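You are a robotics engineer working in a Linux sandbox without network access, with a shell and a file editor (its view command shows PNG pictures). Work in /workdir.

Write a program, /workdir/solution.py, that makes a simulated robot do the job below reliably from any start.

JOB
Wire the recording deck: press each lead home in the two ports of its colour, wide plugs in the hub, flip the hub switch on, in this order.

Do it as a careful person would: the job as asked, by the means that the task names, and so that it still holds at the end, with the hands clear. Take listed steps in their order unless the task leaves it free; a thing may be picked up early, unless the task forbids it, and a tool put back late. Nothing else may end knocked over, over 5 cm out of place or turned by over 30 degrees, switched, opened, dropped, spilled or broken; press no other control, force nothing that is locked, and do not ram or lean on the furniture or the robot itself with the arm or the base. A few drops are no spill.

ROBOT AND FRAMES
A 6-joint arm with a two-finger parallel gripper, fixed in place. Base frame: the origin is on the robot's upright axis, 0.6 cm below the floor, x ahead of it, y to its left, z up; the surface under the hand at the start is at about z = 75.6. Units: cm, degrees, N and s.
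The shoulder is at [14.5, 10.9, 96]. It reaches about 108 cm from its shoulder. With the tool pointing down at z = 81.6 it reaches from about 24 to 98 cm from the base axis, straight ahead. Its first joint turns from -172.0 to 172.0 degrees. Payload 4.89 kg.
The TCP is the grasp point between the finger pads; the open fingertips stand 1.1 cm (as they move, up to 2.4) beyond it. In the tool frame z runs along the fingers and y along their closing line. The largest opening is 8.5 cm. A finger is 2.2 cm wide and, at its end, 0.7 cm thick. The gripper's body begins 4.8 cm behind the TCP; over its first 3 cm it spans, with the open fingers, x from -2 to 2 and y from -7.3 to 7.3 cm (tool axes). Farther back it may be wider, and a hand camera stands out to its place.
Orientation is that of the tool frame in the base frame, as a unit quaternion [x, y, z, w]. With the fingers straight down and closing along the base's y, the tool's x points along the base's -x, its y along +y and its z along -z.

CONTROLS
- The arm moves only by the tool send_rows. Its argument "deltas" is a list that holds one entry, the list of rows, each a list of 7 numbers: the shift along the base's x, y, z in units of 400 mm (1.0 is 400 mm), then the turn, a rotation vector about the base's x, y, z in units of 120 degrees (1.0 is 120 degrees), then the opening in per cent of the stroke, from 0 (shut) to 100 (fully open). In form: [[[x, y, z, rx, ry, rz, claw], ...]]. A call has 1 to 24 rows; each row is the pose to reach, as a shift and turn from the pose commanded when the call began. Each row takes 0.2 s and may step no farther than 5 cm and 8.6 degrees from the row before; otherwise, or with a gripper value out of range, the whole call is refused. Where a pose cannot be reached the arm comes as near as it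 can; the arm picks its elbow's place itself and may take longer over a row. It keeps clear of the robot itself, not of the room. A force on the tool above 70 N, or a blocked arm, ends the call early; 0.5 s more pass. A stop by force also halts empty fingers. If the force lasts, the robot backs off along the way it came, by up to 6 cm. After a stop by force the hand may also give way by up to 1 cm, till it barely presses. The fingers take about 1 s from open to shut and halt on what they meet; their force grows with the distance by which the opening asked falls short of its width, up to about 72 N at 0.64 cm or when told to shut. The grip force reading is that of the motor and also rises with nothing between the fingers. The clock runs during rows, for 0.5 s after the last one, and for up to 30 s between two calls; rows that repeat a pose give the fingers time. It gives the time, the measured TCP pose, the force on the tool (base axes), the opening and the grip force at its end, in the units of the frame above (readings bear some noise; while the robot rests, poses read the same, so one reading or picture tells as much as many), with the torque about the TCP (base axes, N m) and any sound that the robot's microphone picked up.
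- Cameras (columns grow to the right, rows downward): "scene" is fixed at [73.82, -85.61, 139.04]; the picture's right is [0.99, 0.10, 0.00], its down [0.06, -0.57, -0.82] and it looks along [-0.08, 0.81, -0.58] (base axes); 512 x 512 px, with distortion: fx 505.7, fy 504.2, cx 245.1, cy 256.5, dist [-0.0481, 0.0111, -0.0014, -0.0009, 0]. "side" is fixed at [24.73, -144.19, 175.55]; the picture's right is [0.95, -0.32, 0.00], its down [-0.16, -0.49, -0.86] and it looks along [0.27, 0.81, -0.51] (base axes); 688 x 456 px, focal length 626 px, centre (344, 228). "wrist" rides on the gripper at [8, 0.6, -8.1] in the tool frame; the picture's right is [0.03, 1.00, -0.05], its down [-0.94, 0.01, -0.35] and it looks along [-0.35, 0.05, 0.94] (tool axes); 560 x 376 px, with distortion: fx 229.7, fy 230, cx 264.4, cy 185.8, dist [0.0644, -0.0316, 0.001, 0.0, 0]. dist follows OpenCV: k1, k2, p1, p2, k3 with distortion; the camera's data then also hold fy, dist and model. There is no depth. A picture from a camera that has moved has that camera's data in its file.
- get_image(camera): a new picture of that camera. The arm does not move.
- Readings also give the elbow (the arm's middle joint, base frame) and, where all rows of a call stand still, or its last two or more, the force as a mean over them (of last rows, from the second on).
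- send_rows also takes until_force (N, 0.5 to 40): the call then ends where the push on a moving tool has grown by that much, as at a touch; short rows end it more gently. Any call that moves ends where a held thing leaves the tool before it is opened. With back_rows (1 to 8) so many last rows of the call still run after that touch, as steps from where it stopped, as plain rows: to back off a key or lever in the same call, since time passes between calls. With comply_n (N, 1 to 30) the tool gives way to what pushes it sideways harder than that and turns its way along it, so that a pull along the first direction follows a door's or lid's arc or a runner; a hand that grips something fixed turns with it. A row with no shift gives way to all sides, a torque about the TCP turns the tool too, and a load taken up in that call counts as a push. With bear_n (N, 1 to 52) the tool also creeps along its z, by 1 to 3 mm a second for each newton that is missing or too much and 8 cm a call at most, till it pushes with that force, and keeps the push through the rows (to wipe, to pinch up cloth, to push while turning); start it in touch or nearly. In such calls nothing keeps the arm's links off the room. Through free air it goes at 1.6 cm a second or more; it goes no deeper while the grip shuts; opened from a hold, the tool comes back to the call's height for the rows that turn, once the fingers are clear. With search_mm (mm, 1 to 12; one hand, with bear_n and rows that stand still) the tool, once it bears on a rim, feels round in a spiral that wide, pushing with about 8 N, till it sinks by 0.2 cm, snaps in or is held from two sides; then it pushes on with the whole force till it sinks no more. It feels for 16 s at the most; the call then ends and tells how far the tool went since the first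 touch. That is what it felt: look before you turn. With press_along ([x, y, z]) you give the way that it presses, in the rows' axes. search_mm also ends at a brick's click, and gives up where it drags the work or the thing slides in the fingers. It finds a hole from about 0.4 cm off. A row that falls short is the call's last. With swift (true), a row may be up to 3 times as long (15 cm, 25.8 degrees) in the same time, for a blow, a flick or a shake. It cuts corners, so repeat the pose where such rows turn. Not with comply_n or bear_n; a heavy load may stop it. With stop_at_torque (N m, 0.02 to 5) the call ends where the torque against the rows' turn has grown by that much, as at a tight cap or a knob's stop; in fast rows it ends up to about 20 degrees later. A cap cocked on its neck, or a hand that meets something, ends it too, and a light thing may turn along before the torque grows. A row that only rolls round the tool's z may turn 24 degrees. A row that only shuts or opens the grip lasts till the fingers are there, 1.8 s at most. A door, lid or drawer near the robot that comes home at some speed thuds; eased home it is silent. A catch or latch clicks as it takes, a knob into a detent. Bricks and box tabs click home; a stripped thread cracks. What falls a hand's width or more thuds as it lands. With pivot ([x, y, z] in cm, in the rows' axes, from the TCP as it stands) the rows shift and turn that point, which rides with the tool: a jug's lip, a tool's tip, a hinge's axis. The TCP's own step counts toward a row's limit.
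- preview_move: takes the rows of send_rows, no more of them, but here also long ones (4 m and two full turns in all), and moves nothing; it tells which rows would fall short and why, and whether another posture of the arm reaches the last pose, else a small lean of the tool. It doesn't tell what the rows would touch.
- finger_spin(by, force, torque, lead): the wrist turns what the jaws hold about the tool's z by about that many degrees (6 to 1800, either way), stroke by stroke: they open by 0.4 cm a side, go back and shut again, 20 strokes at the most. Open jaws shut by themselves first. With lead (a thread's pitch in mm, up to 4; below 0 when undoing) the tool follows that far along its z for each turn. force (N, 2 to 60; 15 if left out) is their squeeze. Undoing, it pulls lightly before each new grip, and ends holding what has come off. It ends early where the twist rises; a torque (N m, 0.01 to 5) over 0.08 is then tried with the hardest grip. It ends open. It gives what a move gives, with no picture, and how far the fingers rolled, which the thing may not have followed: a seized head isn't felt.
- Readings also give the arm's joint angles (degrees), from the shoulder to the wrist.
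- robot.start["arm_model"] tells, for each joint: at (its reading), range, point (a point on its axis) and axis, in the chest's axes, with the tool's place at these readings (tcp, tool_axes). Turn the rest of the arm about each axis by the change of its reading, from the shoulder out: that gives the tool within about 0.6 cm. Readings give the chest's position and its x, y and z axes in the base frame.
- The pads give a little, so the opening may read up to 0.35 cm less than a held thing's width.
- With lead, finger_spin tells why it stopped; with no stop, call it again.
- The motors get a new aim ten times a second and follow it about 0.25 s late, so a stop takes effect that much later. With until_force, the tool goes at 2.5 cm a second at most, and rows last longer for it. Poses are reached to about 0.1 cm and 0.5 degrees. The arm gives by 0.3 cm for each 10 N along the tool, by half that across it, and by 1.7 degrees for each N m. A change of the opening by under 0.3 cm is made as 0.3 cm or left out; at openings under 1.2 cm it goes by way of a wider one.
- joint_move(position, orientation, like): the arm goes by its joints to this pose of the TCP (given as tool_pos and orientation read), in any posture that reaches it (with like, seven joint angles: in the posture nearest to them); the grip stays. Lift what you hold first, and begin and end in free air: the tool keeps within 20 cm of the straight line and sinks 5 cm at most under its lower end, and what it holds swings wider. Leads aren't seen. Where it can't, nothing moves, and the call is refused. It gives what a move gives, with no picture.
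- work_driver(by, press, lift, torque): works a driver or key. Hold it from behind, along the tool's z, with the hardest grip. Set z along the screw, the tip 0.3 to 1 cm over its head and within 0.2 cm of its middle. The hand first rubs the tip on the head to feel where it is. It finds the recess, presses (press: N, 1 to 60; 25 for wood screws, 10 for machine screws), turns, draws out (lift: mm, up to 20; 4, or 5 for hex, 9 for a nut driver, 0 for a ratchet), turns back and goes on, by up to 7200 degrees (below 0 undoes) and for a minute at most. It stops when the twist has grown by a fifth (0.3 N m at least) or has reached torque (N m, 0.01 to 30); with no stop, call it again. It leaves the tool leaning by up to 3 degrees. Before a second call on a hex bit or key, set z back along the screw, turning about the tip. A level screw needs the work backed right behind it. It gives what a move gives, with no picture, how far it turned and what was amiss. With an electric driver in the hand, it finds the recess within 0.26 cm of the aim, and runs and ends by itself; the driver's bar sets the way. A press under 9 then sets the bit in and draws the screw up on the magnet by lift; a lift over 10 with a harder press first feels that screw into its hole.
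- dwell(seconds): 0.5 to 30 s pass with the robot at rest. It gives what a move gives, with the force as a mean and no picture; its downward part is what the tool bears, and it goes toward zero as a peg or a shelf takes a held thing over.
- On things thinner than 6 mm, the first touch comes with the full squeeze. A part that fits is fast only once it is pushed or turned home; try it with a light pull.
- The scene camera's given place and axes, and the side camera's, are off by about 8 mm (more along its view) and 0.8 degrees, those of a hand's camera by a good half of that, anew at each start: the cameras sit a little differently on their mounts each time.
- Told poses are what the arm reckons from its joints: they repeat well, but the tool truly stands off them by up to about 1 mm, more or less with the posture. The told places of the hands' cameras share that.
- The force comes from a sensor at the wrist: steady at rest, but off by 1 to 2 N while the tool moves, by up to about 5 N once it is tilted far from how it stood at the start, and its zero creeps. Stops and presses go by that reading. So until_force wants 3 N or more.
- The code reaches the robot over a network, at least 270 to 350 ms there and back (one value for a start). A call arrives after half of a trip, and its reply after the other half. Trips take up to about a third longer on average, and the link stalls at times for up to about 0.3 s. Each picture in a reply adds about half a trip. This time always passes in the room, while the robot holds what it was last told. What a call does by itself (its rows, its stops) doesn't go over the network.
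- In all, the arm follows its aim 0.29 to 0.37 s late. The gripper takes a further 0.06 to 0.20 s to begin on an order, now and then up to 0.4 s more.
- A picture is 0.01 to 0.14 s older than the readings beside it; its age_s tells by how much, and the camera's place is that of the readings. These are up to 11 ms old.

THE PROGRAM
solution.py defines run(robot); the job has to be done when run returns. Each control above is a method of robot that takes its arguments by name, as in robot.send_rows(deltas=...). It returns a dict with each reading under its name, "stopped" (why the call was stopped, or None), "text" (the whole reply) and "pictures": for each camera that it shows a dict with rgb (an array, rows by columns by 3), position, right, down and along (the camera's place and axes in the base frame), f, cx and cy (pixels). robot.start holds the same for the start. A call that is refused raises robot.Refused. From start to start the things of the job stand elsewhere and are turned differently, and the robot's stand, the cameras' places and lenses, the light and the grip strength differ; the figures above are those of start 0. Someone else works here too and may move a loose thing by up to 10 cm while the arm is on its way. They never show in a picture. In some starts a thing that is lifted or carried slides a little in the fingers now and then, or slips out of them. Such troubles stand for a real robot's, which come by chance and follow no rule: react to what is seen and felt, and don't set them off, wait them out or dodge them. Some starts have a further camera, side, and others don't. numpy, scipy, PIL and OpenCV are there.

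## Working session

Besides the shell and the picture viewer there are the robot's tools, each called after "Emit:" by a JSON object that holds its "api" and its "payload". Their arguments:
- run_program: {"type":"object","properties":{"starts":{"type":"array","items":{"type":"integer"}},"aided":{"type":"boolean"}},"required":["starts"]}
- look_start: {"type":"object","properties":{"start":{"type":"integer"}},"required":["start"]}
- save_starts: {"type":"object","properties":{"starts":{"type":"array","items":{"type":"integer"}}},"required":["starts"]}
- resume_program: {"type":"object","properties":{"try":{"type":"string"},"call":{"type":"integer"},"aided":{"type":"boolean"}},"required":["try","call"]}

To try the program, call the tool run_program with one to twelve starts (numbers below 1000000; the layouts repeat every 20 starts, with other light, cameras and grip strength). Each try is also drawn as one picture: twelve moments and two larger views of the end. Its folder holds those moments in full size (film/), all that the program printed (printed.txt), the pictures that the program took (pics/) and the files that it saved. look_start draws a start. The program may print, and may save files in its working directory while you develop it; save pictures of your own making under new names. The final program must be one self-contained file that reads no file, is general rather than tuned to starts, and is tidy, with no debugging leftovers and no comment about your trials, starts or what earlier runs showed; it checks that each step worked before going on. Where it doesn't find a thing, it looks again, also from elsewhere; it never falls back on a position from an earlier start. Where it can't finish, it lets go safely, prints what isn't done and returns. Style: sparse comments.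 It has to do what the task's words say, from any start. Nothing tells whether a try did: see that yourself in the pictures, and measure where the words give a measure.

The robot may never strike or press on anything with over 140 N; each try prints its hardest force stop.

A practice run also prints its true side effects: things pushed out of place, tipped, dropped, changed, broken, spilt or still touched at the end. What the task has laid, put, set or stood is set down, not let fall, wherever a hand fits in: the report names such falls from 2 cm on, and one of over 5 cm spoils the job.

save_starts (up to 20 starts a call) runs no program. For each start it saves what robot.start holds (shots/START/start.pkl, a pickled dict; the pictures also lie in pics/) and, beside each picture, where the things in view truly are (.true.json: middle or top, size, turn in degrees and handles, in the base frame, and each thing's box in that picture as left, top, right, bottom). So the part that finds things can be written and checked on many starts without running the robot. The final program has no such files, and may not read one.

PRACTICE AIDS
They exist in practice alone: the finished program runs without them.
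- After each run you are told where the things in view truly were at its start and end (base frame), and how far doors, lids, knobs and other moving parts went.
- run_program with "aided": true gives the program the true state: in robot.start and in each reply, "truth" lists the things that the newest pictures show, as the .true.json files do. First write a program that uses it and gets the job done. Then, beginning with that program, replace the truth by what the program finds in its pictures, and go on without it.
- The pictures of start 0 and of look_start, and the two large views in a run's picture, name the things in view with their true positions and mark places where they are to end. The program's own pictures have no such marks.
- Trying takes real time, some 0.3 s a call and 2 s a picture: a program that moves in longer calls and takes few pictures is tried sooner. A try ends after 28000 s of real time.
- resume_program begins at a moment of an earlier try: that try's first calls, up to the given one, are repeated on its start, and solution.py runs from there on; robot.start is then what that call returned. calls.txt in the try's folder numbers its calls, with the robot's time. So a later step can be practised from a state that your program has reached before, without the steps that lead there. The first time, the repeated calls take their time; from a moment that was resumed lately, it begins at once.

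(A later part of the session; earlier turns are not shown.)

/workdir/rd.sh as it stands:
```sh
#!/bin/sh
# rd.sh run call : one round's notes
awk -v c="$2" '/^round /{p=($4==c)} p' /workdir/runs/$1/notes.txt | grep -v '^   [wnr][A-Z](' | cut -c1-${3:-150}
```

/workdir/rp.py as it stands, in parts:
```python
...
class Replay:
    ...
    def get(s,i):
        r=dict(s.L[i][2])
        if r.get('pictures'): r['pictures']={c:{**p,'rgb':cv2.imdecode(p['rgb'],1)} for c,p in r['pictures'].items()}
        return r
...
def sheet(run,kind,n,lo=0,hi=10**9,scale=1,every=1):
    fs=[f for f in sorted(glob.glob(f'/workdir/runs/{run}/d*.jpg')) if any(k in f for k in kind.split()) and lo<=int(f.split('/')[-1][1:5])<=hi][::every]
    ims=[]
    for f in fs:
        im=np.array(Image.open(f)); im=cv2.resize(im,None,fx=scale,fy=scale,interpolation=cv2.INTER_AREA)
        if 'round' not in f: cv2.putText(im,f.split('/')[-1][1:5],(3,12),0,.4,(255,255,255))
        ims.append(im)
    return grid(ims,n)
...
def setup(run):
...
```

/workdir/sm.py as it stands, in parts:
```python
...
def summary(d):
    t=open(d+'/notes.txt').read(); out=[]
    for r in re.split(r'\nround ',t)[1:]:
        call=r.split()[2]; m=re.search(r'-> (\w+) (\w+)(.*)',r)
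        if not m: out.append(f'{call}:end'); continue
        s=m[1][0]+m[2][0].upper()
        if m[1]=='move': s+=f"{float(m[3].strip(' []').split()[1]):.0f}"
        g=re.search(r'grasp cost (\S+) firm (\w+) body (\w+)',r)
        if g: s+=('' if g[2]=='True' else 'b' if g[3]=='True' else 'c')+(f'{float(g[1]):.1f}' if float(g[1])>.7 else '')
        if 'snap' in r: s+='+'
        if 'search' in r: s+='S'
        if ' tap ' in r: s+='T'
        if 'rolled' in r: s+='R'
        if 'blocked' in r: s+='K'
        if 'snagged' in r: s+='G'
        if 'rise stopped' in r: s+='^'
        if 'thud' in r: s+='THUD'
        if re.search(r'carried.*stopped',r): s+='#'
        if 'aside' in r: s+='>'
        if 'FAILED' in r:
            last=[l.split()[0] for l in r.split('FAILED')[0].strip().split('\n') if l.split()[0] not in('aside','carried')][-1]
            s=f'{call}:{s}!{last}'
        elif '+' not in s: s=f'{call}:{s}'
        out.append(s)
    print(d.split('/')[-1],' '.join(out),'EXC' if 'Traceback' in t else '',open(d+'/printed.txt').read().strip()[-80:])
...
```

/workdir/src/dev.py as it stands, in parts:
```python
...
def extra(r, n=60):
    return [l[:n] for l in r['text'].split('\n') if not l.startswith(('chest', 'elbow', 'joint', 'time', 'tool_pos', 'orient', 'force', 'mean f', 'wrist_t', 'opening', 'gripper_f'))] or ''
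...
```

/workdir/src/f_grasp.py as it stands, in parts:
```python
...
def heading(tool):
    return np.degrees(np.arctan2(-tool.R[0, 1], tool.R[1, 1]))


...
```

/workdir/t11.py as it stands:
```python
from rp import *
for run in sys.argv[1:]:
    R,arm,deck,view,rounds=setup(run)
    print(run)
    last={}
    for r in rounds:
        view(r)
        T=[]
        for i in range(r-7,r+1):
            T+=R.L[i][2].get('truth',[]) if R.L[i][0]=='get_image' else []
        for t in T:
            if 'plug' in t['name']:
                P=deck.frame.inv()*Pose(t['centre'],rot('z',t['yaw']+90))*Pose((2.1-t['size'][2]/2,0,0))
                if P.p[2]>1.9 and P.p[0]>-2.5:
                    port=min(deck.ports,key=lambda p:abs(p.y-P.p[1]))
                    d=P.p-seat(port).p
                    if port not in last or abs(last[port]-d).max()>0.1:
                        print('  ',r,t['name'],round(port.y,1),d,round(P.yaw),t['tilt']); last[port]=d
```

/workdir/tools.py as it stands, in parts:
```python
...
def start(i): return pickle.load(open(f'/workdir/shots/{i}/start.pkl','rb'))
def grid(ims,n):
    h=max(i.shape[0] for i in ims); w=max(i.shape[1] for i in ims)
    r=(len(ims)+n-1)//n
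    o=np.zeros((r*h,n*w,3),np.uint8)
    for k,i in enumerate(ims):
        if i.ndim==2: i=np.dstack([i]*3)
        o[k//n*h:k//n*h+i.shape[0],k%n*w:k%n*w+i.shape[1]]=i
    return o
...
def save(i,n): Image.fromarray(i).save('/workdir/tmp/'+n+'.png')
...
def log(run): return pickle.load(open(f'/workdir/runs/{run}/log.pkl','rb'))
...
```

Emit:
{"api": "run_program", "payload": {"starts": [0,1,3,4,5,6,7,8], "aided": true}}

```text
start 0: the program ran to its end; ended at 1467 s after 604 calls; force stops 0; side effects: none; picture: runs/015_start0/film.png
truly, at the start (base frame, cm): red lead middle [72.9, -19.7, 77.0]; wide red plug middle [82.7, -25.2, 77.2], turned -99.0 degrees; narrow red plug middle [78.8, -27.9, 77.2], turned -125.0 degrees; yellow lead middle [81.9, 14.6, 77.0]; wide yellow plug middle [90.8, 8.2, 77.2], turned -145.0 degrees; narrow yellow plug middle [88.7, 6.3, 77.2], turned -133.0 degrees; green lead middle [64.1, -41.5, 77.1]; wide green plug middle [71.7, -41.0, 77.2], turned -112.0 degrees; narrow green plug middle [75.8, -40.3, 77.3], turned -117.0 degrees; white lead middle [75.3, -12.3, 77.1]; wide white plug middle [85.7, -14.2, 77.2], turned -57.0 degrees; narrow white plug middle [85.0, -9.7, 77.2], turned -80.0 degrees; orange lead middle [69.0, -27.1, 77.1]; round orange plug middle [80.0, -30.7, 77.3], turned -110.0 degrees; round orange plug middle [77.8, -33.3, 77.3], turned -108.0 degrees; blue lead middle [73.6, -2.6, 77.0]
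truly, at the end (base frame, cm): red lead middle [72.9, -19.7, 77.0]; wide red plug middle [82.7, -25.2, 77.2], turned -99.0 degrees; narrow red plug middle [78.8, -27.9, 77.2], turned -125.0 degrees; yellow lead middle [66.3, -5.6, 78.2]; wide yellow plug middle [75.3, -7.0, 77.8], turned 104.0 degrees; narrow yellow plug middle [75.8, -3.7, 78.0], turned 89.0 degrees; green lead middle [78.2, -2.4, 77.9]; wide green plug middle [87.4, -9.2, 79.1], turned 75.0 degrees; narrow green plug middle [88.7, -3.4, 79.2], turned 78.0 degrees; white lead middle [63.5, -36.0, 77.2]; wide white plug middle [74.5, -36.3, 77.2], turned 76.0 degrees; narrow white plug middle [73.3, -37.6, 77.3], turned 76.0 degrees; orange lead middle [65.3, -41.6, 77.1]; round orange plug middle [77.2, -41.1, 77.3], turned -97.0 degrees; round orange plug middle [74.6, -48.3, 76.1], turned -104.0 degrees; blue lead middle [63.7, -40.0, 77.0]

start 1: the program ran to its end; ended at 2052 s after 931 calls; force stops 0; side effects: none; picture: runs/015_start1/film.png
truly, at the start (base frame, cm): red lead middle [60.0, -14.6, 75.7]; wide red plug middle [71.0, -14.4, 75.9], turned -97.0 degrees; narrow red plug middle [70.4, -18.6, 75.9], turned -97.0 degrees; yellow lead middle [65.3, 18.4, 75.7]; wide yellow plug middle [76.2, 17.3, 75.9], turned -106.0 degrees; narrow yellow plug middle [75.3, 14.5, 75.9], turned -118.0 degrees; green lead middle [60.8, -29.7, 76.0]; wide green plug middle [71.4, -36.1, 75.9], turned -121.0 degrees; narrow green plug middle [64.3, -39.4, 75.9], turned -137.0 degrees; white lead middle [64.3, -5.4, 75.7]; wide white plug middle [75.2, -5.2, 75.9], turned -111.0 degrees; narrow white plug middle [74.2, -11.2, 75.9], turned -123.0 degrees; orange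 lead middle [58.6, -25.1, 75.7]; round orange plug middle [71.3, -23.5, 76.0], turned -90.0 degrees; round orange plug middle [67.5, -29.7, 76.0], turned -99.0 degrees; blue lead middle [64.7, 0.5, 75.8]
truly, at the end (base frame, cm): red lead middle [67.9, -1.8, 77.1]; wide red plug middle [76.6, -10.4, 77.9], turned -99.0 degrees; narrow red plug middle [75.0, 8.1, 76.2], turned -66.0 degrees; yellow lead middle [67.4, 0.9, 76.4]; wide yellow plug middle [77.1, -7.0, 77.8], turned 82.0 degrees; narrow yellow plug middle [78.3, 8.0, 75.9], turned 104.0 degrees; green lead middle [67.4, 1.1, 76.5]; wide green plug middle [77.6, -3.6, 77.8], turned 82.0 degrees; narrow green plug middle [78.3, 2.3, 77.8], turned 82.0 degrees; white lead middle [64.0, -22.4, 76.5]; wide white plug middle [75.2, -20.5, 77.8], turned -98.0 degrees; narrow white plug middle [74.3, -26.4, 77.8], turned -98.0 degrees; orange lead middle [55.9, -33.4, 75.8]; round orange plug middle [67.5, -31.3, 76.0], turned -97.0 degrees; round orange plug middle [66.2, -38.0, 76.0], turned -99.0 degrees; blue lead middle [56.9, -36.9, 75.7]

start 3: the program ran to its end; ended at 2717 s after 1197 calls; force stops 0; side effects: none; picture: runs/015_start3/film.png
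truly, at the start (base frame, cm): red lead middle [41.6, 45.8, 75.5]; wide red plug middle [47.0, 55.7, 75.7], turned -45.0 degrees; narrow red plug middle [49.9, 52.7, 75.7], turned -44.0 degrees; yellow lead middle [19.1, 74.0, 75.4]; wide yellow plug middle [29.5, 78.1, 75.7], turned -112.0 degrees; narrow yellow plug middle [29.8, 71.0, 75.7], turned -100.0 degrees; green lead middle [57.9, 30.9, 75.5]; wide green plug middle [58.2, 41.0, 75.7], turned -36.0 degrees; narrow green plug middle [65.9, 40.3, 75.7], turned -11.0 degrees; white lead middle [36.1, 54.5, 75.7]; wide white plug middle [44.8, 62.7, 75.8], turned -18.0 degrees; narrow white plug middle [42.5, 59.8, 75.7], turned -36.0 degrees; orange lead middle [47.5, 40.2, 75.5]; round orange plug middle [53.4, 50.8, 75.8], turned -39.0 degrees; round orange plug middle [58.4, 43.8, 75.8], turned -65.0 degrees; blue lead middle [30.3, 62.2, 75.5]
truly, at the end (base frame, cm): red lead middle [32.4, 65.9, 77.2]; wide red plug middle [47.3, 62.8, 77.6], turned 134.0 degrees; narrow red plug middle [29.2, 81.0, 77.7], turned 137.0 degrees; yellow lead middle [34.2, 64.7, 76.7]; wide yellow plug middle [45.0, 65.2, 77.7], turned -46.0 degrees; narrow yellow plug middle [33.8, 76.4, 77.7], turned -44.0 degrees; green lead middle [33.8, 61.3, 76.4]; wide green plug middle [42.6, 67.6, 77.6], turned 135.0 degrees; narrow green plug middle [38.2, 71.8, 77.6], turned 130.0 degrees; white lead middle [54.7, 45.4, 77.2]; wide white plug middle [54.5, 55.5, 77.7], turned -44.0 degrees; narrow white plug middle [58.6, 51.1, 77.6], turned -46.0 degrees; orange lead middle [43.1, 43.2, 75.7]; round orange plug middle [44.0, 57.3, 75.8], turned -15.0 degrees; round orange plug middle [56.5, 43.5, 77.4], turned -70.0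 degrees; blue lead middle [56.2, 30.9, 75.5]

start 4: the program ran to its end; ended at 1514 s after 607 calls; force stops 0; side effects: none; picture: runs/015_start4/film.png
truly, at the start (base frame, cm): red lead middle [60.5, 23.1, 77.1]; wide red plug middle [67.6, 33.0, 77.4], turned -44.0 degrees; narrow red plug middle [72.4, 20.9, 77.4], turned -92.0 degrees; yellow lead middle [51.7, 52.3, 77.1]; wide yellow plug middle [63.0, 55.3, 77.4], turned -79.0 degrees; narrow yellow plug middle [61.7, 52.1, 77.4], turned -73.0 degrees; green lead middle [60.6, 9.2, 77.4]; wide green plug middle [71.6, 6.8, 77.4], turned -119.0 degrees; narrow green plug middle [68.8, 1.6, 77.4], turned -124.0 degrees; white lead middle [55.8, 33.6, 77.1]; wide white plug middle [64.1, 39.0, 77.4], turned -77.0 degrees; narrow white plug middle [67.6, 35.9, 77.4], turned -72.0 degrees; orange lead middle [60.2, 11.5, 77.2]; round orange plug middle [69.5, 14.7, 77.5], turned -85.0 degrees; round orange plug middle [72.2, 13.5, 77.5], turned -75.0 degrees; blue lead middle [53.1, 45.6, 77.2]
truly, at the end (base frame, cm): red lead middle [56.6, 29.3, 77.2]; wide red plug middle [68.2, 25.3, 77.4], turned 90.0 degrees; narrow red plug middle [66.0, 36.7, 77.4], turned 103.0 degrees; yellow lead middle [52.7, 53.1, 77.1]; wide yellow plug middle [63.6, 55.6, 77.4], turned -82.0 degrees; narrow yellow plug middle [63.2, 52.4, 77.4], turned -79.0 degrees; green lead middle [50.6, 40.3, 78.9]; wide green plug middle [62.0, 40.9, 77.7], turned -75.0 degrees; narrow green plug middle [57.2, 45.1, 77.4], turned 114.0 degrees; white lead middle [60.7, 17.0, 77.2]; wide white plug middle [73.8, 20.0, 77.4], turned -87.0 degrees; narrow white plug middle [68.7, 13.0, 77.4], turned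 -78.0 degrees; orange lead middle [62.9, 6.9, 77.3]; round orange plug middle [71.9, 12.8, 77.5], turned -73.0 degrees; round orange plug middle [74.8, 8.0, 77.5], turned -71.0 degrees; blue lead middle [62.6, -0.7, 77.2]

start 5: the program ran to its end; ended at 1493 s after 658 calls; force stops 0; side effects: none; picture: runs/015_start5/film.png
truly, at the start (base frame, cm): red lead middle [59.5, -4.0, 75.8]; wide red plug middle [69.8, 0.9, 76.0], turned -78.0 degrees; narrow red plug middle [70.3, -3.7, 76.0], turned -73.0 degrees; yellow lead middle [60.4, 27.6, 75.8]; wide yellow plug middle [71.9, 26.7, 76.0], turned -99.0 degrees; narrow yellow plug middle [70.0, 24.4, 76.0], turned -91.0 degrees; green lead middle [59.3, -27.0, 75.8]; wide green plug middle [66.3, -20.9, 76.0], turned -76.0 degrees; narrow green plug middle [72.5, -26.5, 76.0], turned -77.0 degrees; white lead middle [62.7, 10.6, 75.8]; wide white plug middle [72.7, 4.5, 76.0], turned -139.0 degrees; narrow white plug middle [69.8, 4.3, 76.0], turned -105.0 degrees; orange lead middle [55.3, -10.3, 75.8]; round orange plug middle [66.6, -12.0, 76.1], turned -118.0 degrees; round orange plug middle [64.4, -16.0, 76.1], turned -133.0 degrees; blue lead middle [62.2, 19.5, 75.8]
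truly, at the end (base frame, cm): red lead middle [66.0, 16.2, 77.3]; wide red plug middle [74.5, 3.2, 77.9], turned 85.0 degrees; narrow red plug middle [74.8, 28.9, 78.0], turned 89.0 degrees; yellow lead middle [65.9, 14.8, 76.9]; wide yellow plug middle [74.6, 6.5, 78.0], turned -93.0 degrees; narrow yellow plug middle [74.7, 22.3, 78.0], turned -88.0 degrees; green lead middle [64.0, 12.5, 76.8]; wide green plug middle [74.6, 9.8, 77.9], turned 92.0 degrees; narrow green plug middle [74.6, 15.9, 77.9], turned 89.0 degrees; white lead middle [63.6, -11.0, 76.6]; wide white plug middle [74.4, -7.1, 77.9], turned -90.0 degrees; narrow white plug middle [74.1, -13.2, 77.9], turned -88.0 degrees; orange lead middle [64.1, -11.7, 76.8]; round orange plug middle [74.8, -3.7, 78.0], turned -91.0 degrees; round orange plug middle [74.5, -19.1, 78.0], turned -91.0 degrees; blue lead middle [65.6, -13.0, 77.1]
all seated; switch True

start 6: the program ran to its end; ended at 1484 s after 650 calls; force stops 0; side effects: none; picture: runs/015_start6/film.png
truly, at the start (base frame, cm): red lead middle [58.8, 16.9, 76.8]; wide red plug middle [67.9, 24.9, 76.9], turned -27.0 degrees; narrow red plug middle [65.1, 22.5, 76.9], turned -36.0 degrees; yellow lead middle [51.5, 46.9, 76.9]; wide yellow plug middle [61.3, 53.1, 76.9], turned -50.0 degrees; narrow yellow plug middle [58.9, 53.0, 76.9], turned -41.0 degrees; green lead middle [55.7, 1.3, 76.7]; wide green plug middle [66.9, 1.8, 76.9], turned -96.0 degrees; narrow green plug middle [65.5, -2.0, 76.9], turned -112.0 degrees; white lead middle [53.2, 34.0, 76.7]; wide white plug middle [62.4, 35.2, 76.9], turned -128.0 degrees; narrow white plug middle [64.9, 31.2, 76.9], turned -96.0 degrees; orange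 lead middle [56.1, 9.3, 76.8]; round orange plug middle [64.9, 13.4, 77.0], turned -92.0 degrees; round orange plug middle [69.0, 7.1, 77.0], turned -98.0 degrees; blue lead middle [52.4, 41.9, 76.7]
truly, at the end (base frame, cm): red lead middle [57.6, 39.8, 78.5]; wide red plug middle [68.4, 28.5, 78.9], turned 100.0 degrees; narrow red plug middle [63.4, 53.8, 78.8], turned 102.0 degrees; yellow lead middle [60.1, 34.9, 80.0]; wide yellow plug middle [67.8, 31.9, 78.8], turned -81.0 degrees; narrow yellow plug middle [64.7, 47.3, 78.8], turned -75.0 degrees; green lead middle [55.9, 37.4, 77.8]; wide green plug middle [67.2, 35.2, 78.8], turned 101.0 degrees; narrow green plug middle [65.9, 40.9, 78.8], turned 105.0 degrees; white lead middle [60.6, 12.6, 77.5]; wide white plug middle [70.3, 18.5, 78.8], turned -82.0 degrees; narrow white plug middle [71.5, 12.5, 78.8], turned -76.0 degrees; orange lead middle [61.1, 12.5, 77.7]; round orange plug middle [70.0, 21.9, 78.8], turned -79.0 degrees; round orange plug middle [73.0, 6.8, 78.8], turned -79.0 degrees; blue lead middle [63.0, 10.9, 78.0]
all seated; switch True

start 7: the program ran to its end; ended at 1978 s after 1078 calls; force stops 0; side effects: none; picture: runs/015_start7/film.png
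truly, at the start (base frame, cm): red lead middle [63.4, 5.6, 76.1]; wide red plug middle [75.0, 4.0, 76.1], turned -107.0 degrees; narrow red plug middle [72.7, 2.2, 76.1], turned -85.0 degrees; yellow lead middle [64.3, 35.6, 75.9]; wide yellow plug middle [73.7, 33.1, 76.1], turned -147.0 degrees; narrow yellow plug middle [73.6, 28.7, 76.1], turned -126.0 degrees; green lead middle [58.6, -19.6, 75.9]; wide green plug middle [69.3, -15.7, 76.1], turned -90.0 degrees; narrow green plug middle [68.4, -22.0, 76.1], turned -46.0 degrees; white lead middle [62.9, 10.0, 76.0]; wide white plug middle [73.9, 13.0, 76.1], turned -73.0 degrees; narrow white plug middle [73.2, 10.4, 76.1], turned -89.0 degrees; orange lead middle [59.4, -4.4, 75.9]; round orange plug middle [70.9, -3.1, 76.2], turned -100.0 degrees; round orange plug middle [68.8, -9.4, 76.2], turned -138.0 degrees; blue lead middle [64.9, 17.5, 75.9]
truly, at the end (base frame, cm): red lead middle [63.2, 0.8, 75.9]; wide red plug middle [73.9, 3.6, 76.1], turned -83.0 degrees; narrow red plug middle [73.7, 1.9, 76.1], turned -73.0 degrees; yellow lead middle [64.3, 35.6, 75.9]; wide yellow plug middle [74.0, 33.1, 76.1], turned -144.0 degrees; narrow yellow plug middle [73.5, 28.8, 76.1], turned -128.0 degrees; green lead middle [65.7, 17.8, 77.1]; wide green plug middle [76.5, 15.9, 78.1], turned 94.0 degrees; narrow green plug middle [76.0, 22.0, 78.0], turned 89.0 degrees; white lead middle [64.4, -7.9, 76.0]; wide white plug middle [75.5, -6.7, 76.1], turned -76.0 degrees; narrow white plug middle [74.7, -8.4, 76.2], turned -78.0 degrees; orange lead middle [65.1, -19.6, 76.1]; round orange plug middle [75.0, -15.6, 76.2], turned -94.0 degrees; round orange plug middle [76.4, -21.5, 76.2], turned -116.0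 degrees; blue lead middle [62.1, -19.7, 76.0]
EXC

start 8: the program ran to its end; ended at 1687 s after 744 calls; force stops 0; side effects: none; picture: runs/015_start8/film.png
truly, at the start (base frame, cm): red lead middle [65.5, -3.9, 77.4]; wide red plug middle [75.5, -8.9, 77.6], turned -137.0 degrees; narrow red plug middle [71.2, -13.8, 77.6], turned -135.0 degrees; yellow lead middle [69.6, 17.4, 77.5]; wide yellow plug middle [81.0, 19.6, 77.6], turned -54.0 degrees; narrow yellow plug middle [77.3, 21.6, 77.6], turned -34.0 degrees; green lead middle [58.1, -32.3, 77.3]; wide green plug middle [64.4, -23.1, 77.6], turned -56.0 degrees; narrow green plug middle [71.1, -33.8, 77.6], turned -90.0 degrees; white lead middle [66.8, 5.2, 77.4]; wide white plug middle [76.7, -1.3, 77.6], turned -135.0 degrees; narrow white plug middle [73.6, -1.3, 77.6], turned -107.0 degrees; orange lead middle [59.4, -17.5, 77.4]; round orange plug middle [70.1, -19.2, 77.7], turned -108.0 degrees; round orange plug middle [70.3, -21.0, 77.7], turned -100.0 degrees; blue lead middle [63.5, 15.1, 77.6]
truly, at the end (base frame, cm): red lead middle [65.8, -4.0, 77.4]; wide red plug middle [76.0, -8.9, 77.6], turned -133.0 degrees; narrow red plug middle [71.6, -13.8, 77.6], turned -137.0 degrees; yellow lead middle [71.6, 9.2, 78.9]; wide yellow plug middle [79.2, 0.1, 79.6], turned -104.0 degrees; narrow yellow plug middle [80.6, 15.7, 78.4], turned -83.0 degrees; green lead middle [69.8, 8.0, 78.4]; wide green plug middle [79.8, 3.4, 79.5], turned 79.0 degrees; narrow green plug middle [81.0, 9.3, 79.5], turned 78.0 degrees; white lead middle [58.2, -17.2, 77.4]; wide white plug middle [70.0, -16.2, 77.6], turned -105.0 degrees; narrow white plug middle [67.2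, -23.4, 77.6], turned -98.0 degrees; orange lead middle [58.9, -28.6, 77.6]; round orange plug middle [70.4, -27.4, 77.7], turned -102.0 degrees; round orange plug middle [69.0, -34.7, 77.7], turned -103.0 degrees; blue lead middle [56.9, -27.5, 77.5]
```

```bash
cd /workdir && sed -i "s/if ' tap ' in r: s+='T'/if ' lever ' in r: s+='L'\n        if 'flip True' in r: s+='f'/" sm.py; python sm.py 015
```

```text
015_start0 38:mG20f 62:mB-27 85:mW-24f 109:mO-27 wG+ nG+ 184:mY16f 209:wYb2.3> 229:wYR!rolled 248:nY1.2R!rolled 267:wY1.2R!rolled 286:wY1.4R!rolled 305:nY2.8R!rolled 324:wY0.9R!rolled 343:nYb2.9> 363:nYR!rolled 382:wYR!rolled 401:nY1.5R!rolled 420:nY1.1R!rolled 439:nY1.9!shut 459:nYR!rolled 478:mY15!landed 492:mY15!landed 506:mY16 529:mY9!landed 543:mY9f 566:wYR!rolled 585:wYR!rolled 604:end  
015_start1 38:mG21f 61:mB-27 84:mO-24 nW+ wW+ 159:mG12 wG+ nG+ 234:mY15f nY+L wY+ wR+ 348:nR0.8L!lever 388:nRb3.9> 408:nR!shut 428:nR4.1S!0.63 465:nR!shut 485:nR3.4!shut 505:nR>!held 533:nR3.9>!held 561:nR1.0L!lever 601:aY 618:aYL 642:aGL 666:aRL 690:aWL 714:aGL 738:aWL 762:aYL 786:aY 803:aRL 827:aWL 851:aGL 875:aWL 899:aGL 923:aY 931:end  
015_start3 38:mG26f 62:mG-4 85:mB-27 108:mW-24 131:mG12 wG+ 180:nGc2.8> nG+ nY+ 251:wYc2.8> wY+ 298:mR26f 322:mR26 wR+ 371:nRL!lever 411:aRL 435:aR 449:aRL 473:nRc2.7> nR+L 533:mO-1 556:mW-13 579:wW!0.20 wW+L nW+L 686:rO0.9L!lever 725:aOL 749:aO 766:aO 777:aWL 801:aWL 825:aRL 849:aRL 873:aO 884:aGL 908:aGL 932:aYL 956:aYL 980:aO 997:aRL 1021:aWL 1045:aWL 1069:aRL 1093:aYL 1117:aGL 1141:aYL 1165:aGL 1189:aR 1197:end  
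015_start4 38:mG26!landed 52:mG26!landed 66:mG26!landed 80:mG26!landed 94:mG26!landed 110:mG26!landed 124:mG26!landed 138:mG26!landed 152:mR26f 176:mR-0 199:mB-26 222:mW-6 245:nG!1.00 279:mW22 302:mB-27!landed 316:mB-27 339:mO-20 362:mW-12 386:mG12 411:wGR!rolled 430:nG1.0R!rolled 449:nG2.0R!rolled 468:nG2.6R!rolled 487:mG16f 510:wG>!shut 530:mG6f 554:nG!0.05 584:mG14 607:end  
015_start5 38:mG24f 62:mG-7 85:mB-27 108:mO-24 131:mW-17 154:mG12 wG+ 203:nGb2.6> nG+ nY+ wY+ 302:mR14f wW+ 352:tW nW+L rO1.7+ 437:rOL!lever aO+L rB+ rB+ wR0.8+ 592:tR nR+SK 645:end  all seated; switch True
015_start6 38:mG26f 61:mG0 84:mB-27 107:mW-26 130:mG12 wG+ nG+ 206:nYc3.6> 226:wYb2.5> nY+ 272:wYc2.8> wY+ 318:mR26f 341:mO0 364:mW-10 nW+ wW2.0+L rO+ rO+ rB+ rB+ nR+ 591:wRc2.7> wR+ 637:end  all seated; switch True
015_start7 92:mG24!shut 191:mB23 239:mG11!shut 279:mG11!shut 348:mG11f 396:mB-26 443:mO-27 nG+L 610:wGb2.5> wG+ 880:nWc2.6> 924:mW-16 EXC EXC
015_start8 38:mG26f 62:mG-4 85:mB-27 108:mO-27 131:mW-16 154:mG12 177:mG7 nG+ wG1.4+ nY+ wY2.9+S 309:aGL 333:nY1.2L!lever 375:aYL 399:aY 416:nY!0.75 448:nY0.8L!lever 496:nY0.8!0.05 526:tY!shut 542:tY!shut 558:tY!shut 574:nYb3.6> 594:nY1.4!0.05 624:nY4.5L!lever 665:tY!shut 681:nY!0.05 711:aY 728:tY!shut 744:end  
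```

```bash
cd /workdir && python -c "
from rp import *
save(grid([sheet('015_start0','round',3,100,270,0.62),sheet('015_start4','round',3,0,40,0.62)],1)[:850],'a')
"; tail -8 runs/015_start7/notes.txt | cut -c1-200; grep -n "shift\|adjust" runs/015_start7/notes.txt | head -16 | cut -c1-150; ./rd.sh 015_start4 38;  ./rd.sh 015_start4 52; ./rd.sh 015_start4 302
```

```text
    views = self.overview()
  File "solution.py", line 1376, in overview
    locate(arm)
    ~~~~~~^^^^^
  File "solution.py", line 1667, in locate
    raise LookupError("the deck's ports could not be made out")
LookupError: the deck's ports could not be made out

1:  adjust [-0.07  0.01  0.  ] [2 5 6 6 6 6 6 6 6 6 4 4] 0 0.033 0.01
2:  adjust [ 0.47  0.24 -1.  ] [ 5  4 12 14 14 10 10 16 16  8 10  8] 0 0.031 0.02
3:  adjust [ 0.48  0.25 -1.  ] [ 3  4  8 16 10  8  8 16 14  8 10  6] 0 0.029 0.02
4:  adjust [ 0.48  0.25 -1.  ] [ 3  4  8 16 10  8  8 16 14  8 10  6] 0 0.029 0.02
6:  shift [0. 0. 0.] [ 0.  0. -0.] 3 3
7:  shift [0. 0. 0.] [ 0. -0.  0.] 4 3
8:  shift [0. 0. 0.] [ 0.  0. -0.] 2 2
9:  adjust [ 0.4  -0.02 -0.08] [1 4 4 4 6 6 6 6 6 6 4 4] 0 0.029 0.01
10:  adjust [ 0.48  0.2  -0.98] [ 4  3 12 16 12 10  8 16 16  8 12  6] 0 0.025 0.02
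11:  adjust [ 0.48  0.2  -0.98] [ 3  3 10 16  8  8  8 16 14  8 12  6] 0 0.026 0.02
12:  adjust [ 0.48  0.2  -0.98] [ 3  3 10 14  8  8  8 16 14  8 12  8] 0 0.026 0.02
13:  shift [0.   0.   0.32] [ 0.03 -0.02  0.04] 3 3
21:  shift [0. 0. 0.] [ 0.  0. -0.] 2 2
22:  shift [0. 0. 0.] [ 0.  0. -0.] 3 3
23:  shift [0. 0. 0.] [0. 0. 0.] 2 2
24:  adjust [ 0.39 -0.02 -0.01] [2 4 6 6 6 6 6 6 6 6 4 4] 0 0.03 0.01
round 0 call 38 t 62 seated 0 latched 0 slid 0.0
  plan 6.7 B[14,22]2>-27 G[-29,-16]2>11 O[-18,-14]2>-27 R[-11,4]2 W[4,10]2>-16 Y[22,28]2
  -> move green [-25.5  26.5]
   pinch 1.8 [-24. -13.] [-24.05 -13.35   0.  ] -41 49
   landed [ 0.03 -0.02  0.35] ['stopped in row 6: the force on the tool changed by as much a']
   FAILED
  shift [0. 0. 0.] [ 0.  0. -0.] 14 12
round 1 call 52 t 93 seated 0 latched 0 slid 0.0
  plan 7.3 B[15,22]2>-27 G[-29,-16]2>27 O[-18,-14]2>-27 R[-11,4]2 W[4,10]2>-16 Y[22,28]2
  -> move green [-25.5  26.5]
   pinch 1.9 [-24.2 -13.2] [-24.06 -13.4    0.  ] -39 -129
   landed [-0.01  0.03  0.33] ['stopped in row 6: the force on the tool changed by as much a']
   FAILED
  shift [0. 0. 0.] [ 0.  0. -0.] 14 13
round 14 call 302 t 740 seated 0 latched 0 slid 1.5
  plan 8.4 B[-18,3]2>-27 G[-15,10]2 O[-14,-8]2 R[-6,6]2>-27 W[15,25]2 Y[22,28]2
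  -> move blue [-25. -27.]
   pinch 1.0 [-14.8   2.6] [-16.17   2.21   0.  ] -73 17
   landed [ 0.09 -0.04  0.33] ['stopped in row 6: the force on the tool changed by as much a']
   FAILED
  shift [-0.2   0.   -0.16] [-0.02 -0.02 -0.11] 13 13
```

View /workdir/tmp/a.png

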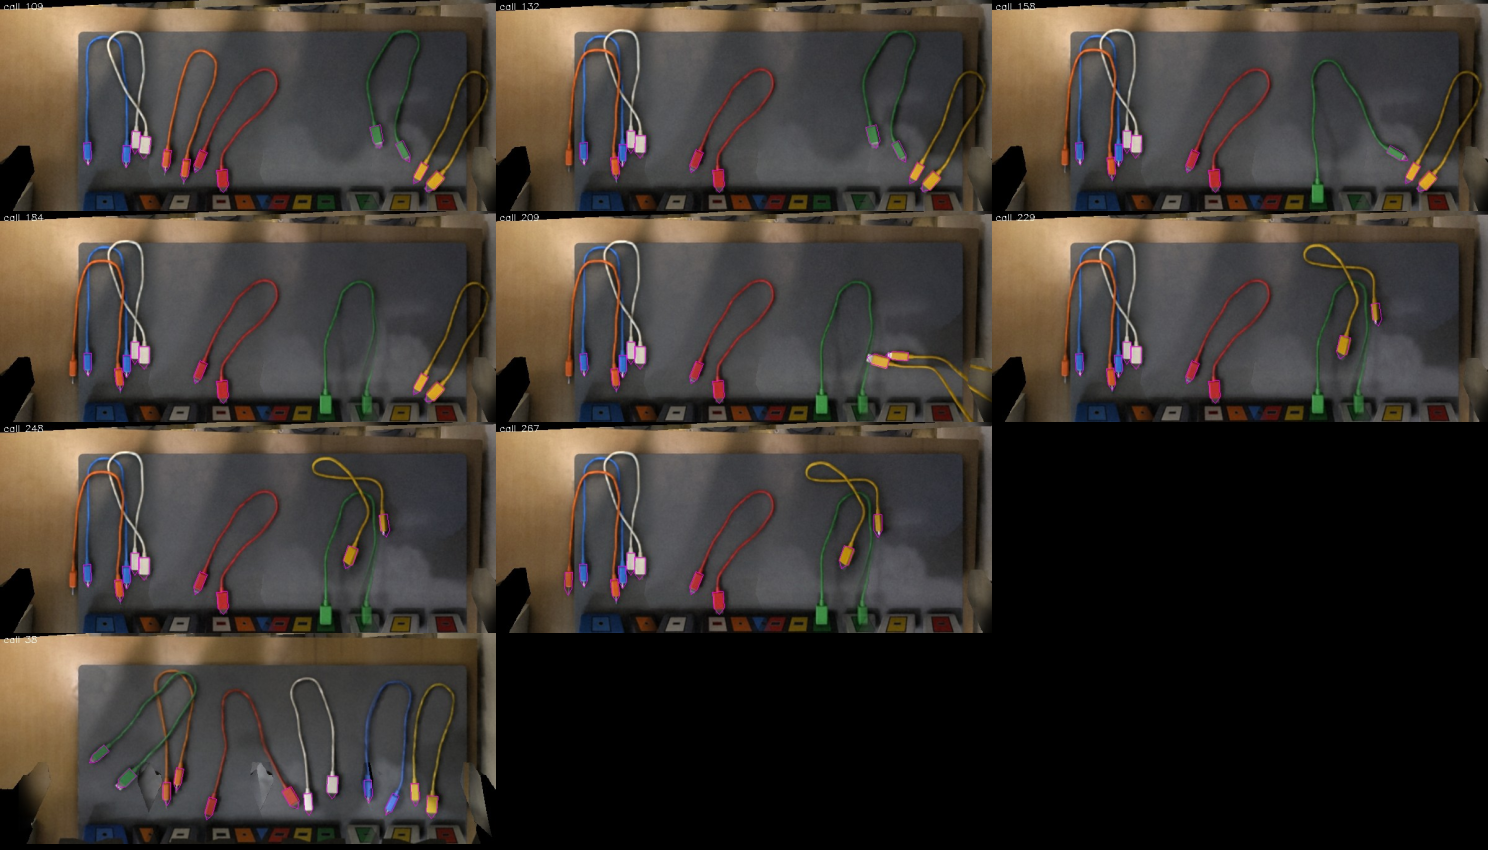

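```bash
cd /workdir && ./rd.sh 015_start0 184; ./rd.sh 015_start0 229; ./rd.sh 015_start1 348;  ./rd.sh 015_start3 371; ./rd.sh 015_start3 686; ./rd.sh 015_start3 725; ./rd.sh 015_start3 749; ./rd.sh 015_start3 766; python t11.py 015_start1 015_start3 015_start8 | grep -v "green\|white"
```

```text
round 6 call 184 t 453 seated 2 latched 2 slid 0.0
  plan 1.2 B[-31,-23]2 O[-33,-24]1 R[-12,0]2 W[-24,-20]2 Y[23,35]2
   narrow [-3.47 23.86  0.45] -29 score 0.85 grasp 2.7 cost 2.8
   wide [-2.01 26.22  0.45] -42 score 0.82 grasp 5.1 cost 5.9
  -> move yellow [-25.  16.]
   pinch 1.5 [-19.7  33.6] [-19.38  32.32   0.  ] 8 98
   landed [-0.01  0.02  0.06] 
   shut 0.16 72.2 
   up 0.16 [-0.64 -0.77 -0.7 ] flip True 
  shift [0. 0. 0.] [ 0.  0. -0.] 18 17
round 8 call 229 t 578 seated 2 latched 2 slid 0.0
   seat green 14.5 [-0.18 -0.03 -0.02] 0.66 [0.99 0.99]
  plan 1.2 B[-31,-23]2 O[-33,-24]1 R[-12,0]2 W[-24,-20]2 Y[12,19]2
   wide [-9.5  12.64  0.95] -13 score 0.69 grasp 0.0 cost 0.1
   narrow [-14.8   17.94   0.45] 8 score 0.73 grasp 1.1 cost 1.2
  -> wide yellow to 5.1
   close [ 0.22 -0.08  0.  ] -2 0.39
   grasp cost 0.05 firm True body True gap 2.74 [-0.45 -0.    0.22] skew 0 lean 8 z 0.94 true [-0.33  0.19 -0.02] 2 tilt 90
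   landed [-0.02  0.03  0.  ] ['stops so far: 3']
   shut 0.88 71.7 ['stops so far: 3']
   rolled 1 [-0.76 -0.69  0.5 ]
   FAILED
  shift [0. 0. 0.] [ 0. -0. -0.] 16 15
round 12 call 348 t 801 seated 7 latched 7 slid 0.3
   seat white -8.5 [-0.14 -0.07 -0.01] 0.88 [0.98 0.98]
   seat green 14.5 [-0.26 -0.05  0.02] 0.42 [0.99 0.98]
  plan 2.7 B[-32,-22]2 O[-28,-20]2 R[-28,4]1
   narrow [-5.23 -7.14  0.45] -19 score 0.79 grasp 0.8 cost 1.1
  -> narrow red to 27.5
   close [-0.02 -0.02 -0.  ] 0 0.84
   grasp cost 0.84 firm True body True gap 2.04 [-0.8   0.15  0.22] skew 0 lean 8 z 0.45 true [-0.12  0.11  0.01] -1 tilt 90
   landed [ 0.   -0.02  0.09] 
   shut 1.32 27.7 
   carried [ 0.27 -0.53 -0.77] 1.27 
   held [ 0.06 -0.02 -0.  ] pitch 1.4 score 0.66 kept 0.63 true [-0.17  0.05  0.02] -0 tilt 90
      -0.65 [-0.72 -0.01 -0.01] [-0.86 -0.3  -0.28] 1.27 
      -0.30 [-0.51 -0.01  0.01] [-6.5   0.75  0.58] 1.27 
      0.05 [-0.3   0.01  0.02] [-11.28  -0.63  -0.1 ] 1.27 
      0.40 [0.03 0.   0.03] [-11.6   -0.69   0.81] 1.27 
      lever 0 [-2.85 -0.12  0.03] [-4.91 -2.67 14.83] 
      lever -3 [-2.84 -0.06 -0.01] [-6.59 -1.22 15.1 ] 
      lever -6 [-2.85 -0.06 -0.01] [-7.66 -2.09 15.42] 
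      lever -9 [-2.91 -0.08 -0.  ] [-11.05  -2.08  15.5 ] 
      lever -12 [-2.95 -0.1   0.01] [-11.46  -1.56  15.54] 
      lever -15 [-2.98 -0.1   0.01] [-10.76  -2.01  16.48] 
   FAILED
  shift [ 0.2   0.   -0.16] [ 0.17  0.02 -0.13] 13 12
round 14 call 371 t 920 seated 5 latched 5 slid 0.2
   seat red 1.7 [-0.16 -0.03  0.07] 0.75 [0.99 0.97]
  plan 5.0 B[-31,-23]2 O[-19,-10]1 R[-18,27]1 W[-30,-21]2
   narrow [-8.71 25.58  0.45] 60 score 0.86 grasp 0.1 cost 0.1
  -> narrow red to 27.5
   close [-0.12  0.01  0.  ] 0 0.86
   grasp cost 0.07 firm True body True gap 2.34 [-0.45 -0.    0.22] skew 0 lean 8 z 0.45 true [-0.03 -0.05 -0.04] -180 tilt 90
   landed [-0.02 -0.01 -0.01] 
   shut 1.29 71.1 
   carried [ 0.32 -0.36  0.13] 1.32 
   held [ 0.1  0.  -0. ] pitch 1.5 score 0.55 kept 0.51 true [-0.19 -0.05  0.  ] -180 tilt 90
      -0.65 [-0.69  0.03  0.04] [-0.48 -0.21  0.31] 1.29 
      -0.30 [-0.47  0.    0.06] [-5.96 -0.42  1.22] 1.29 
      0.05 [-0.21  0.02  0.05] [-9.13 -0.4   2.89] 1.29 
      0.40 [0.13 0.03 0.03] [-9.22 -0.66  3.88] 1.29 
      lever 0 [-2.74 -0.02 -0.02] [-4.61 -2.   17.49] 
      lever -3 [-2.74 -0.03  0.  ] [-5.04 -2.35 18.07] 
      lever -6 [-2.74 -0.02 -0.01] [-5.29 -2.86 17.24] 
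      lever -9 [-2.79 -0.01 -0.01] [-6.59 -2.91 15.75] 
      lever -12 [-2.85 -0.   -0.  ] [-12.13  -4.34  19.16] 
      lever -15 [-2.97 -0.   -0.01] [-11.82  -2.94  19.94] 
   FAILED
  shift [ 0.4   0.   -0.32] [ 0.23  0.   -0.19] 14 14
round 25 call 686 t 1624 seated 8 latched 8 slid 1.8
   seat red 1.7 [-0.19  0.15  0.  ] 0.79 [0.99 0.95]
   seat white -8.5 [-0.16 -0.13  0.03] 0.88 [0.99 0.97]
   seat green 14.5 [-0.24  0.08  0.03] 0.73 [0.99 0.97]
  plan 0.0 B[-31,-23]2 O[-7,2]2
   round [-8.54 -6.38  0.55] -14 score 0.64 grasp 1.2 cost 1.9
   round [-6.9   1.41  0.55] -5 score 0.82 grasp 0.9 cost 4.0
  -> round orange to -20.5
   close [ 0.03 -0.05 -0.  ] -2 0.52
   grasp cost 0.90 firm True body True gap 2.24 [-0.8  -0.    0.22] skew 0 lean 8 z 0.55 true [-0.09 -0.03 -0.01] 1 tilt 90
   landed [-0.    0.04  0.01] 
   shut 1.2 71.1 
   carried [-0.07  0.59  0.47] 1.2 
   held [-0.05  0.03 -0.  ] pitch -0.2 score 0.54 kept 0.48 true [-0.04  0.02  0.05] 1 tilt 91
      -1.35 [-1.4  -0.01  0.01] [-0.58  0.44  0.72] 1.2 
      -1.00 [-1.08 -0.05  0.03] [-2.73 -1.18  0.62] 1.2 
      -0.65 [-0.74 -0.05  0.01] [-4.06 -1.08  0.73] 1.2 
      -0.30 [-0.53 -0.08  0.03] [-7.78 -0.68  2.48] 1.2 
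      0.05 [-0.29 -0.06  0.05] [-11.45  -0.98   2.85] 1.2 
      lever 0 [-3.13  0.01  0.04] [-5.69  1.35 19.75] 
      lever -3 [-3.09  0.02  0.03] [-7.18  1.43 19.91] 
      lever -6 [-3.15  0.01  0.03] [-9.51  0.68 20.24] 
      lever -9 [-3.27 -0.04  0.02] [-15.32   0.11  21.69] 
   FAILED
  shift [0. 0. 0.] [0. 0. 0.] 12 10
round 26 call 725 t 1710 seated 9 latched 8 slid 1.8
   seat red 1.7 [-0.19  0.12  0.02] 0.78 [0.99 0.96]
   seat yellow 21.0 [-0.18 -0.17  0.  ] 0.66 [0.99 0.5 ]
   seat red 27.5 [-0.27 -0.2  -0.03] 0.72 [0.99 0.97]
   seat green 14.5 [-0.16  0.06  0.04] 0.64 [0.99 0.97]
   seat orange -20.5 [-0.21 -0.02 -0.  ] 0.34 [0.95 0.5 ]
  -> again orange -20.5 4
   landed [ 0.04 -0.07  0.08] 
      lever 0 [-3.08  0.02  0.05] [-5.31  0.76 19.72] 
      lever -3 [-3.1   0.02  0.04] [-8.64  1.64 19.96] 
      lever -6 [-3.14 -0.01  0.04] [-12.56   0.9   20.72] 
      lever -9 [-3.28 -0.02  0.03] [-15.57   0.06  21.86] 
  shift [ 0.  -0.2  0. ] [ 0.02 -0.01  0.03] 13 11
round 27 call 749 t 1762 seated 9 latched 8 slid 1.8
   seat red 1.7 [-0.17  0.14  0.02] 0.81 [0.99 0.95]
   seat red 27.5 [-0.19 -0.19 -0.03] 0.73 [0.99 0.97]
   seat orange -20.5 [-0.2  -0.01  0.  ] 0.79 [0.98 0.5 ]
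  -> again orange -20.5 3
   landed [-0.01 -0.   -0.  ] 
   shut 1.2 71.5 
  shift [0. 0. 0.] [-0.  0.  0.] 13 11
round 28 call 766 t 1801 seated 9 latched 8 slid 1.8
   seat red 1.7 [-0.15  0.14  0.02] 0.74 [0.99 0.96]
   seat white -8.5 [-0.14 -0.19  0.04] 0.86 [0.99 0.97]
   seat red 27.5 [-0.23 -0.19 -0.03] 0.74 [0.99 0.97]
   seat green 14.5 [-0.15  0.09  0.01] 0.81 [0.99 0.99]
   seat orange -20.5 [0.86 0.09 0.  ] 0.12 [0.86 0.87]
  -> again orange -20.5 2
   landed [-0.01 -0.07  1.97] ['stopped in row 9: the force on the tool changed by as much a']
  shift [0. 0. 0.] [-0.  0.  0.] 13 11
015_start1
   296 narrow yellow plug 21.0 [-0.08  0.06 -0.05] -179 92
   322 wide yellow plug 5.1 [0.11 0.05 0.05] -179 90
   348 wide red plug 1.7 [-0.09  0.03  0.05] 1 90
   388 wide yellow plug 5.1 [ 0.1   0.13 -0.05] 176 91
   408 narrow yellow plug 21.0 [-0.14 -0.05 -0.05] -177 90
   465 wide red plug 1.7 [-0.09  0.15  0.05] -3 90
   505 narrow yellow plug 21.0 [-0.41 -0.03 -0.15] -176 95
   642 wide red plug 1.7 [ 0.01  0.16 -0.05] -3 91
   642 wide yellow plug 5.1 [ 0.26  0.09 -0.05] 180 92
   690 wide red plug 1.7 [ 0.03  0.06 -0.05] 0 91
015_start3
   251 narrow yellow plug 21.0 [-0.07 -0.    0.02] 0 89
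   298 wide yellow plug 5.1 [-0.07 -0.06  0.03] 0 90
   298 narrow yellow plug 21.0 [-0.06 -0.1   0.02] 1 90
   371 wide red plug 1.7 [-0.02 -0.04  0.04] 180 89
   411 wide red plug 1.7 [ 0.09  0.01 -0.06] 178 91
   533 narrow red plug 27.5 [-0.19 -0.06 -0.19] -179 94
   556 narrow red plug 27.5 [-0.12 -0.13 -0.09] -176 92
   556 wide yellow plug 5.1 [-0.06  0.04  0.03] -1 90
   648 narrow red plug 27.5 [ 0.08 -0.21 -0.09] -174 91
   648 narrow yellow plug 21.0 [ 0.09 -0.09  0.02] 3 90
   686 wide red plug 1.7 [-0.02  0.08 -0.06] 175 91
   686 narrow red plug 27.5 [-0.14 -0.23 -0.09] -174 91
   686 wide yellow plug 5.1 [-0.1  -0.06  0.03] -2 90
   686 narrow yellow plug 21.0 [-0.1  -0.11  0.02] 3 90
   725 round orange plug -20.5 [-0.33 -0.06  0.05] 0 90
   849 narrow red plug 27.5 [-0.07 -0.01 -0.09] -180 92
   849 narrow yellow plug 21.0 [-0.1  -0.24  0.02] 4 90
   873 wide red plug 1.7 [ 0.1  -0.04 -0.06] -180 91
   932 wide red plug 1.7 [ 0.1  -0.04  0.04] 179 90
   932 narrow red plug 27.5 [-0.07 -0.15 -0.09] -179 90
   980 narrow yellow plug 21.0 [-0.04 -0.03 -0.08] 0 91
   1021 narrow red plug 27.5 [-0.07 -0.01 -0.09] -180 92
   1021 narrow yellow plug 21.0 [-0.11 -0.1   0.02] 1 90
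   1093 wide red plug 1.7 [ 0.11 -0.03 -0.06] -180 91
   1093 narrow red plug 27.5 [ 0.01 -0.07  0.01] -179 90
   1117 narrow red plug 27.5 [-0.13 -0.08  0.01] -179 90
   1117 narrow yellow plug 21.0 [-0.14 -0.02 -0.08] 0 91
   1141 narrow yellow plug 21.0 [-0.07 -0.09  0.02] 1 90
015_start8
   279 narrow yellow plug 21.0 [ 0.01 -0.17 -0.02] 0 90
   309 wide yellow plug 5.1 [-0.04 -0.22 -0.01] 0 91
   375 wide yellow plug 5.1 [-0.06 -0.12 -0.01] -2 90
   375 narrow yellow plug 21.0 [-0.3  -0.12  0.48] -2 77
   399 narrow yellow plug 21.0 [-0.3  -0.12  0.28] -1 80
```

```bash
cd /workdir && cat > tr.py <<'EOF'
from rp import *
run,lo,hi=sys.argv[1],int(sys.argv[2]),int(sys.argv[3])
R,arm,deck,view,rounds=setup(run)
view([r for r in rounds if r<=lo][-1])
for i in range(lo,hi):
    n,k,r=R.L[i]
    if n=='send_rows':
        arm.reply=r; P=arm.pose
        print(i,len(k['deltas'][0]),P.p,f'h{heading(P):.0f}',P.R[:,2],arm.force,r['opening'],extra(r,110))
EOF
python tr.py 015_start0 187 203; python - <<'EOF'
from tools import *
import glob,collections,re
for d in sorted(glob.glob('/workdir/runs/01[35]_*')):
    L=log(d.split('/')[-1]); c=collections.Counter()
    for i,(n,k,r) in enumerate(L):
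        if r.get('stopped') and 'changed by as much' not in r['text']: c[re.sub(r'[\d.]+','',str(r['stopped']))[:70]]+=1
        if 'out of reach' in r.get('text',''): c['reach']+=1
    print(d[-11:],dict(c))
EOF
```

```text
187 17 [-19.2   30.93   8.04] h98 [-0.09  0.57 -0.82] [-0.86 -0.8  -0.33] 1.48 
188 9 [-19.19  30.96   3.74] h99 [-0.09  0.57 -0.82] [-0.14 -1.16 -0.2 ] 1.48 
189 6 [-19.19  30.97   2.64] h99 [-0.09  0.57 -0.82] [-0.74 -0.79  2.3 ] 1.48 
190 3 [-19.17  30.94   2.63] h98 [-0.09  0.57 -0.82] [-0.18 -0.99  2.57] 0.16 
191 14 [-10.89  27.25  29.  ] h99 [-0.09  0.57 -0.82] [-0.64 -0.77 -0.7 ] 0.16 
192 1 [-10.89  27.26  29.01] h99 [-0.09  0.57 -0.82] [-0.66 -0.59 -0.84] 0.16 
193 24 [-9.1  17.74 29.16] h-47 [ 0.14 -0.32 -0.94] [ 0.78  0.18 -0.4 ] 0.12 
194 7 [-8.64 17.37 29.22] h-78 [ 0.06 -0.52 -0.85] [ 0.55 -0.18 -0.5 ] 0.12 ['the wrist leant on something, up to 21 N', 'stops so far: 1', 'stopped in row 7: the arm was blocked; the commanded pose is now the measured one']
195 10 [-7.78 17.08 29.33] h-81 [ 0.05 -0.53 -0.85] [ 0.9   0.11 -0.1 ] 0.12 ['the wrist leant on something, up to 46 N', 'stops so far: 2', 'stopped in row 3: the arm was blocked; the commanded pose is now the measured one']
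196 24 [-7.45 17.04 29.06] h-82 [ 0.05 -0.53 -0.85] [ 0.5 -0.4 -0.4] 0.12 ['the wrist leant on something, up to 43 N', 'stops so far: 3', 'stopped in row 3: the arm was blocked; the commanded pose is now the measured one']
197 24 [-7.5  17.04 19.67] h-82 [ 0.05 -0.53 -0.85] [ 0.94 -0.09 -0.1 ] 0.12 ['the wrist leant on something, up to 29 N', 'stops so far: 3']
198 24 [-7.44 17.05 10.09] h-82 [ 0.05 -0.53 -0.85] [ 1.45 -0.07  0.3 ] 0.12 ['the wrist leant on something, up to 26 N', 'stops so far: 3']
199 19 [-7.37 17.06  3.01] h-82 [ 0.05 -0.53 -0.85] [ 0.89 -0.31  1.1 ] 0.12 ['the wrist leant on something, up to 28 N', 'stops so far: 3']
200 3 [-7.54 17.05  2.85] h-82 [ 0.05 -0.53 -0.85] [ 0.73 -0.51  0.87] 1.32 ['the wrist leant on something, up to 14 N', 'stops so far: 3']
201 8 [-7.54 17.04 10.58] h-82 [ 0.05 -0.53 -0.85] [1.09 0.15 0.3 ] 1.32 ['the wrist leant on something, up to 26 N', 'stops so far: 3']
202 14 [-10.36  23.52  13.6 ] h0 [-0.3  -0.   -0.95] [ 0.14 -0.16 -0.49] 8.52 ['the wrist leant on something, up to 11 N', 'stops so far: 3']
/013_start0 {}
/013_start1 {'stopped in row : it sank and bears again, or is held from two sides; t': 2, 'reach': 55}
013_start10 {}
/013_start2 {}
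/013_start3 {}
/013_start5 {'stopped in row : it sank and bears again, or is held from two sides; t': 2, 'reach': 1}
/013_start6 {}
/013_start8 {'stopped in row : it sank and bears again, or is held from two sides; t': 4}
/015_start0 {'stopped in row : the arm was blocked; the commanded pose is now the me': 3}
/015_start1 {'stopped in row : it sank and bears again, or is held from two sides; t': 1}
/015_start3 {}
/015_start4 {}
/015_start5 {'stopped in row : it sank and bears again, or is held from two sides; t': 1}
/015_start6 {}
/015_start7 {'stopped in row : the held thing left the tool; the commanded pose is n': 1}
/015_start8 {'stopped in row : the held thing left the tool; the commanded pose is n': 1}
```

```bash
cd /workdir && python - <<'EOF'
from tools import *
s=start(0); m=s['arm_model']; print({k:v for k,v in m.items() if k!='joints'})
for j in m['joints']: print(j)
for run in ('015_start7','015_start8'):
    L=log(run); print([(i) for i,(n,k,r) in enumerate(L) if 'left the tool' in r.get('text','')])
import glob
for d in sorted(glob.glob('/workdir/runs/01[35]_*')):
    L=log(d.split('/')[-1]); x=[(i,[l for l in r['text'].split('\n') if 'leant' in l][0][4:]) for i,(n,k,r) in enumerate(L) if 'leant' in r.get('text','')]
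    if x: print(d[-11:],len(x),x[:2],x[-1])
EOF
```

```text
{'at': [-38.16, 8.97, 0.0, 82.87, 91.81, 90.16, -38.08], 'range': [[-170.0, 170.0], [-95.0, 112.0], [0.0, 0.0], [2.0, 164.0], [-66.0, 273.0], [-170.0, 170.0], [-175.0, 175.0]], 'point': [[6.0, 0.0, 0.0], [14.53, 10.85, 0.0], [14.53, 10.85, 0.0], [11.64, -3.54, 41.98], [42.45, -27.75, 40.72], [50.3, -17.77, 40.72], [58.14, -23.97, 30.72]], 'axis': [[0.0, 0.0, 1.0], [0.6179, 0.7862, 0.0], [0.0, 0.0, 0.0], [0.6179, 0.7862, 0.0], [-0.6179, -0.7862, 0.0], [-0.7862, 0.6179, 0.0004], [-0.002, -0.0019, -1.0]], 'slides': [False, False, False, False, False, False, False], 'tcp': [58.11, -23.99, 16.52], 'tool_axes': [[-1.0, 0.0014, 0.002], [0.0014, 1.0, -0.0019], [-0.002, -0.0019, -1.0]]}Traceback (most recent call last):
  File "<stdin>", line 3, in <module>
KeyError: 'joints'
```

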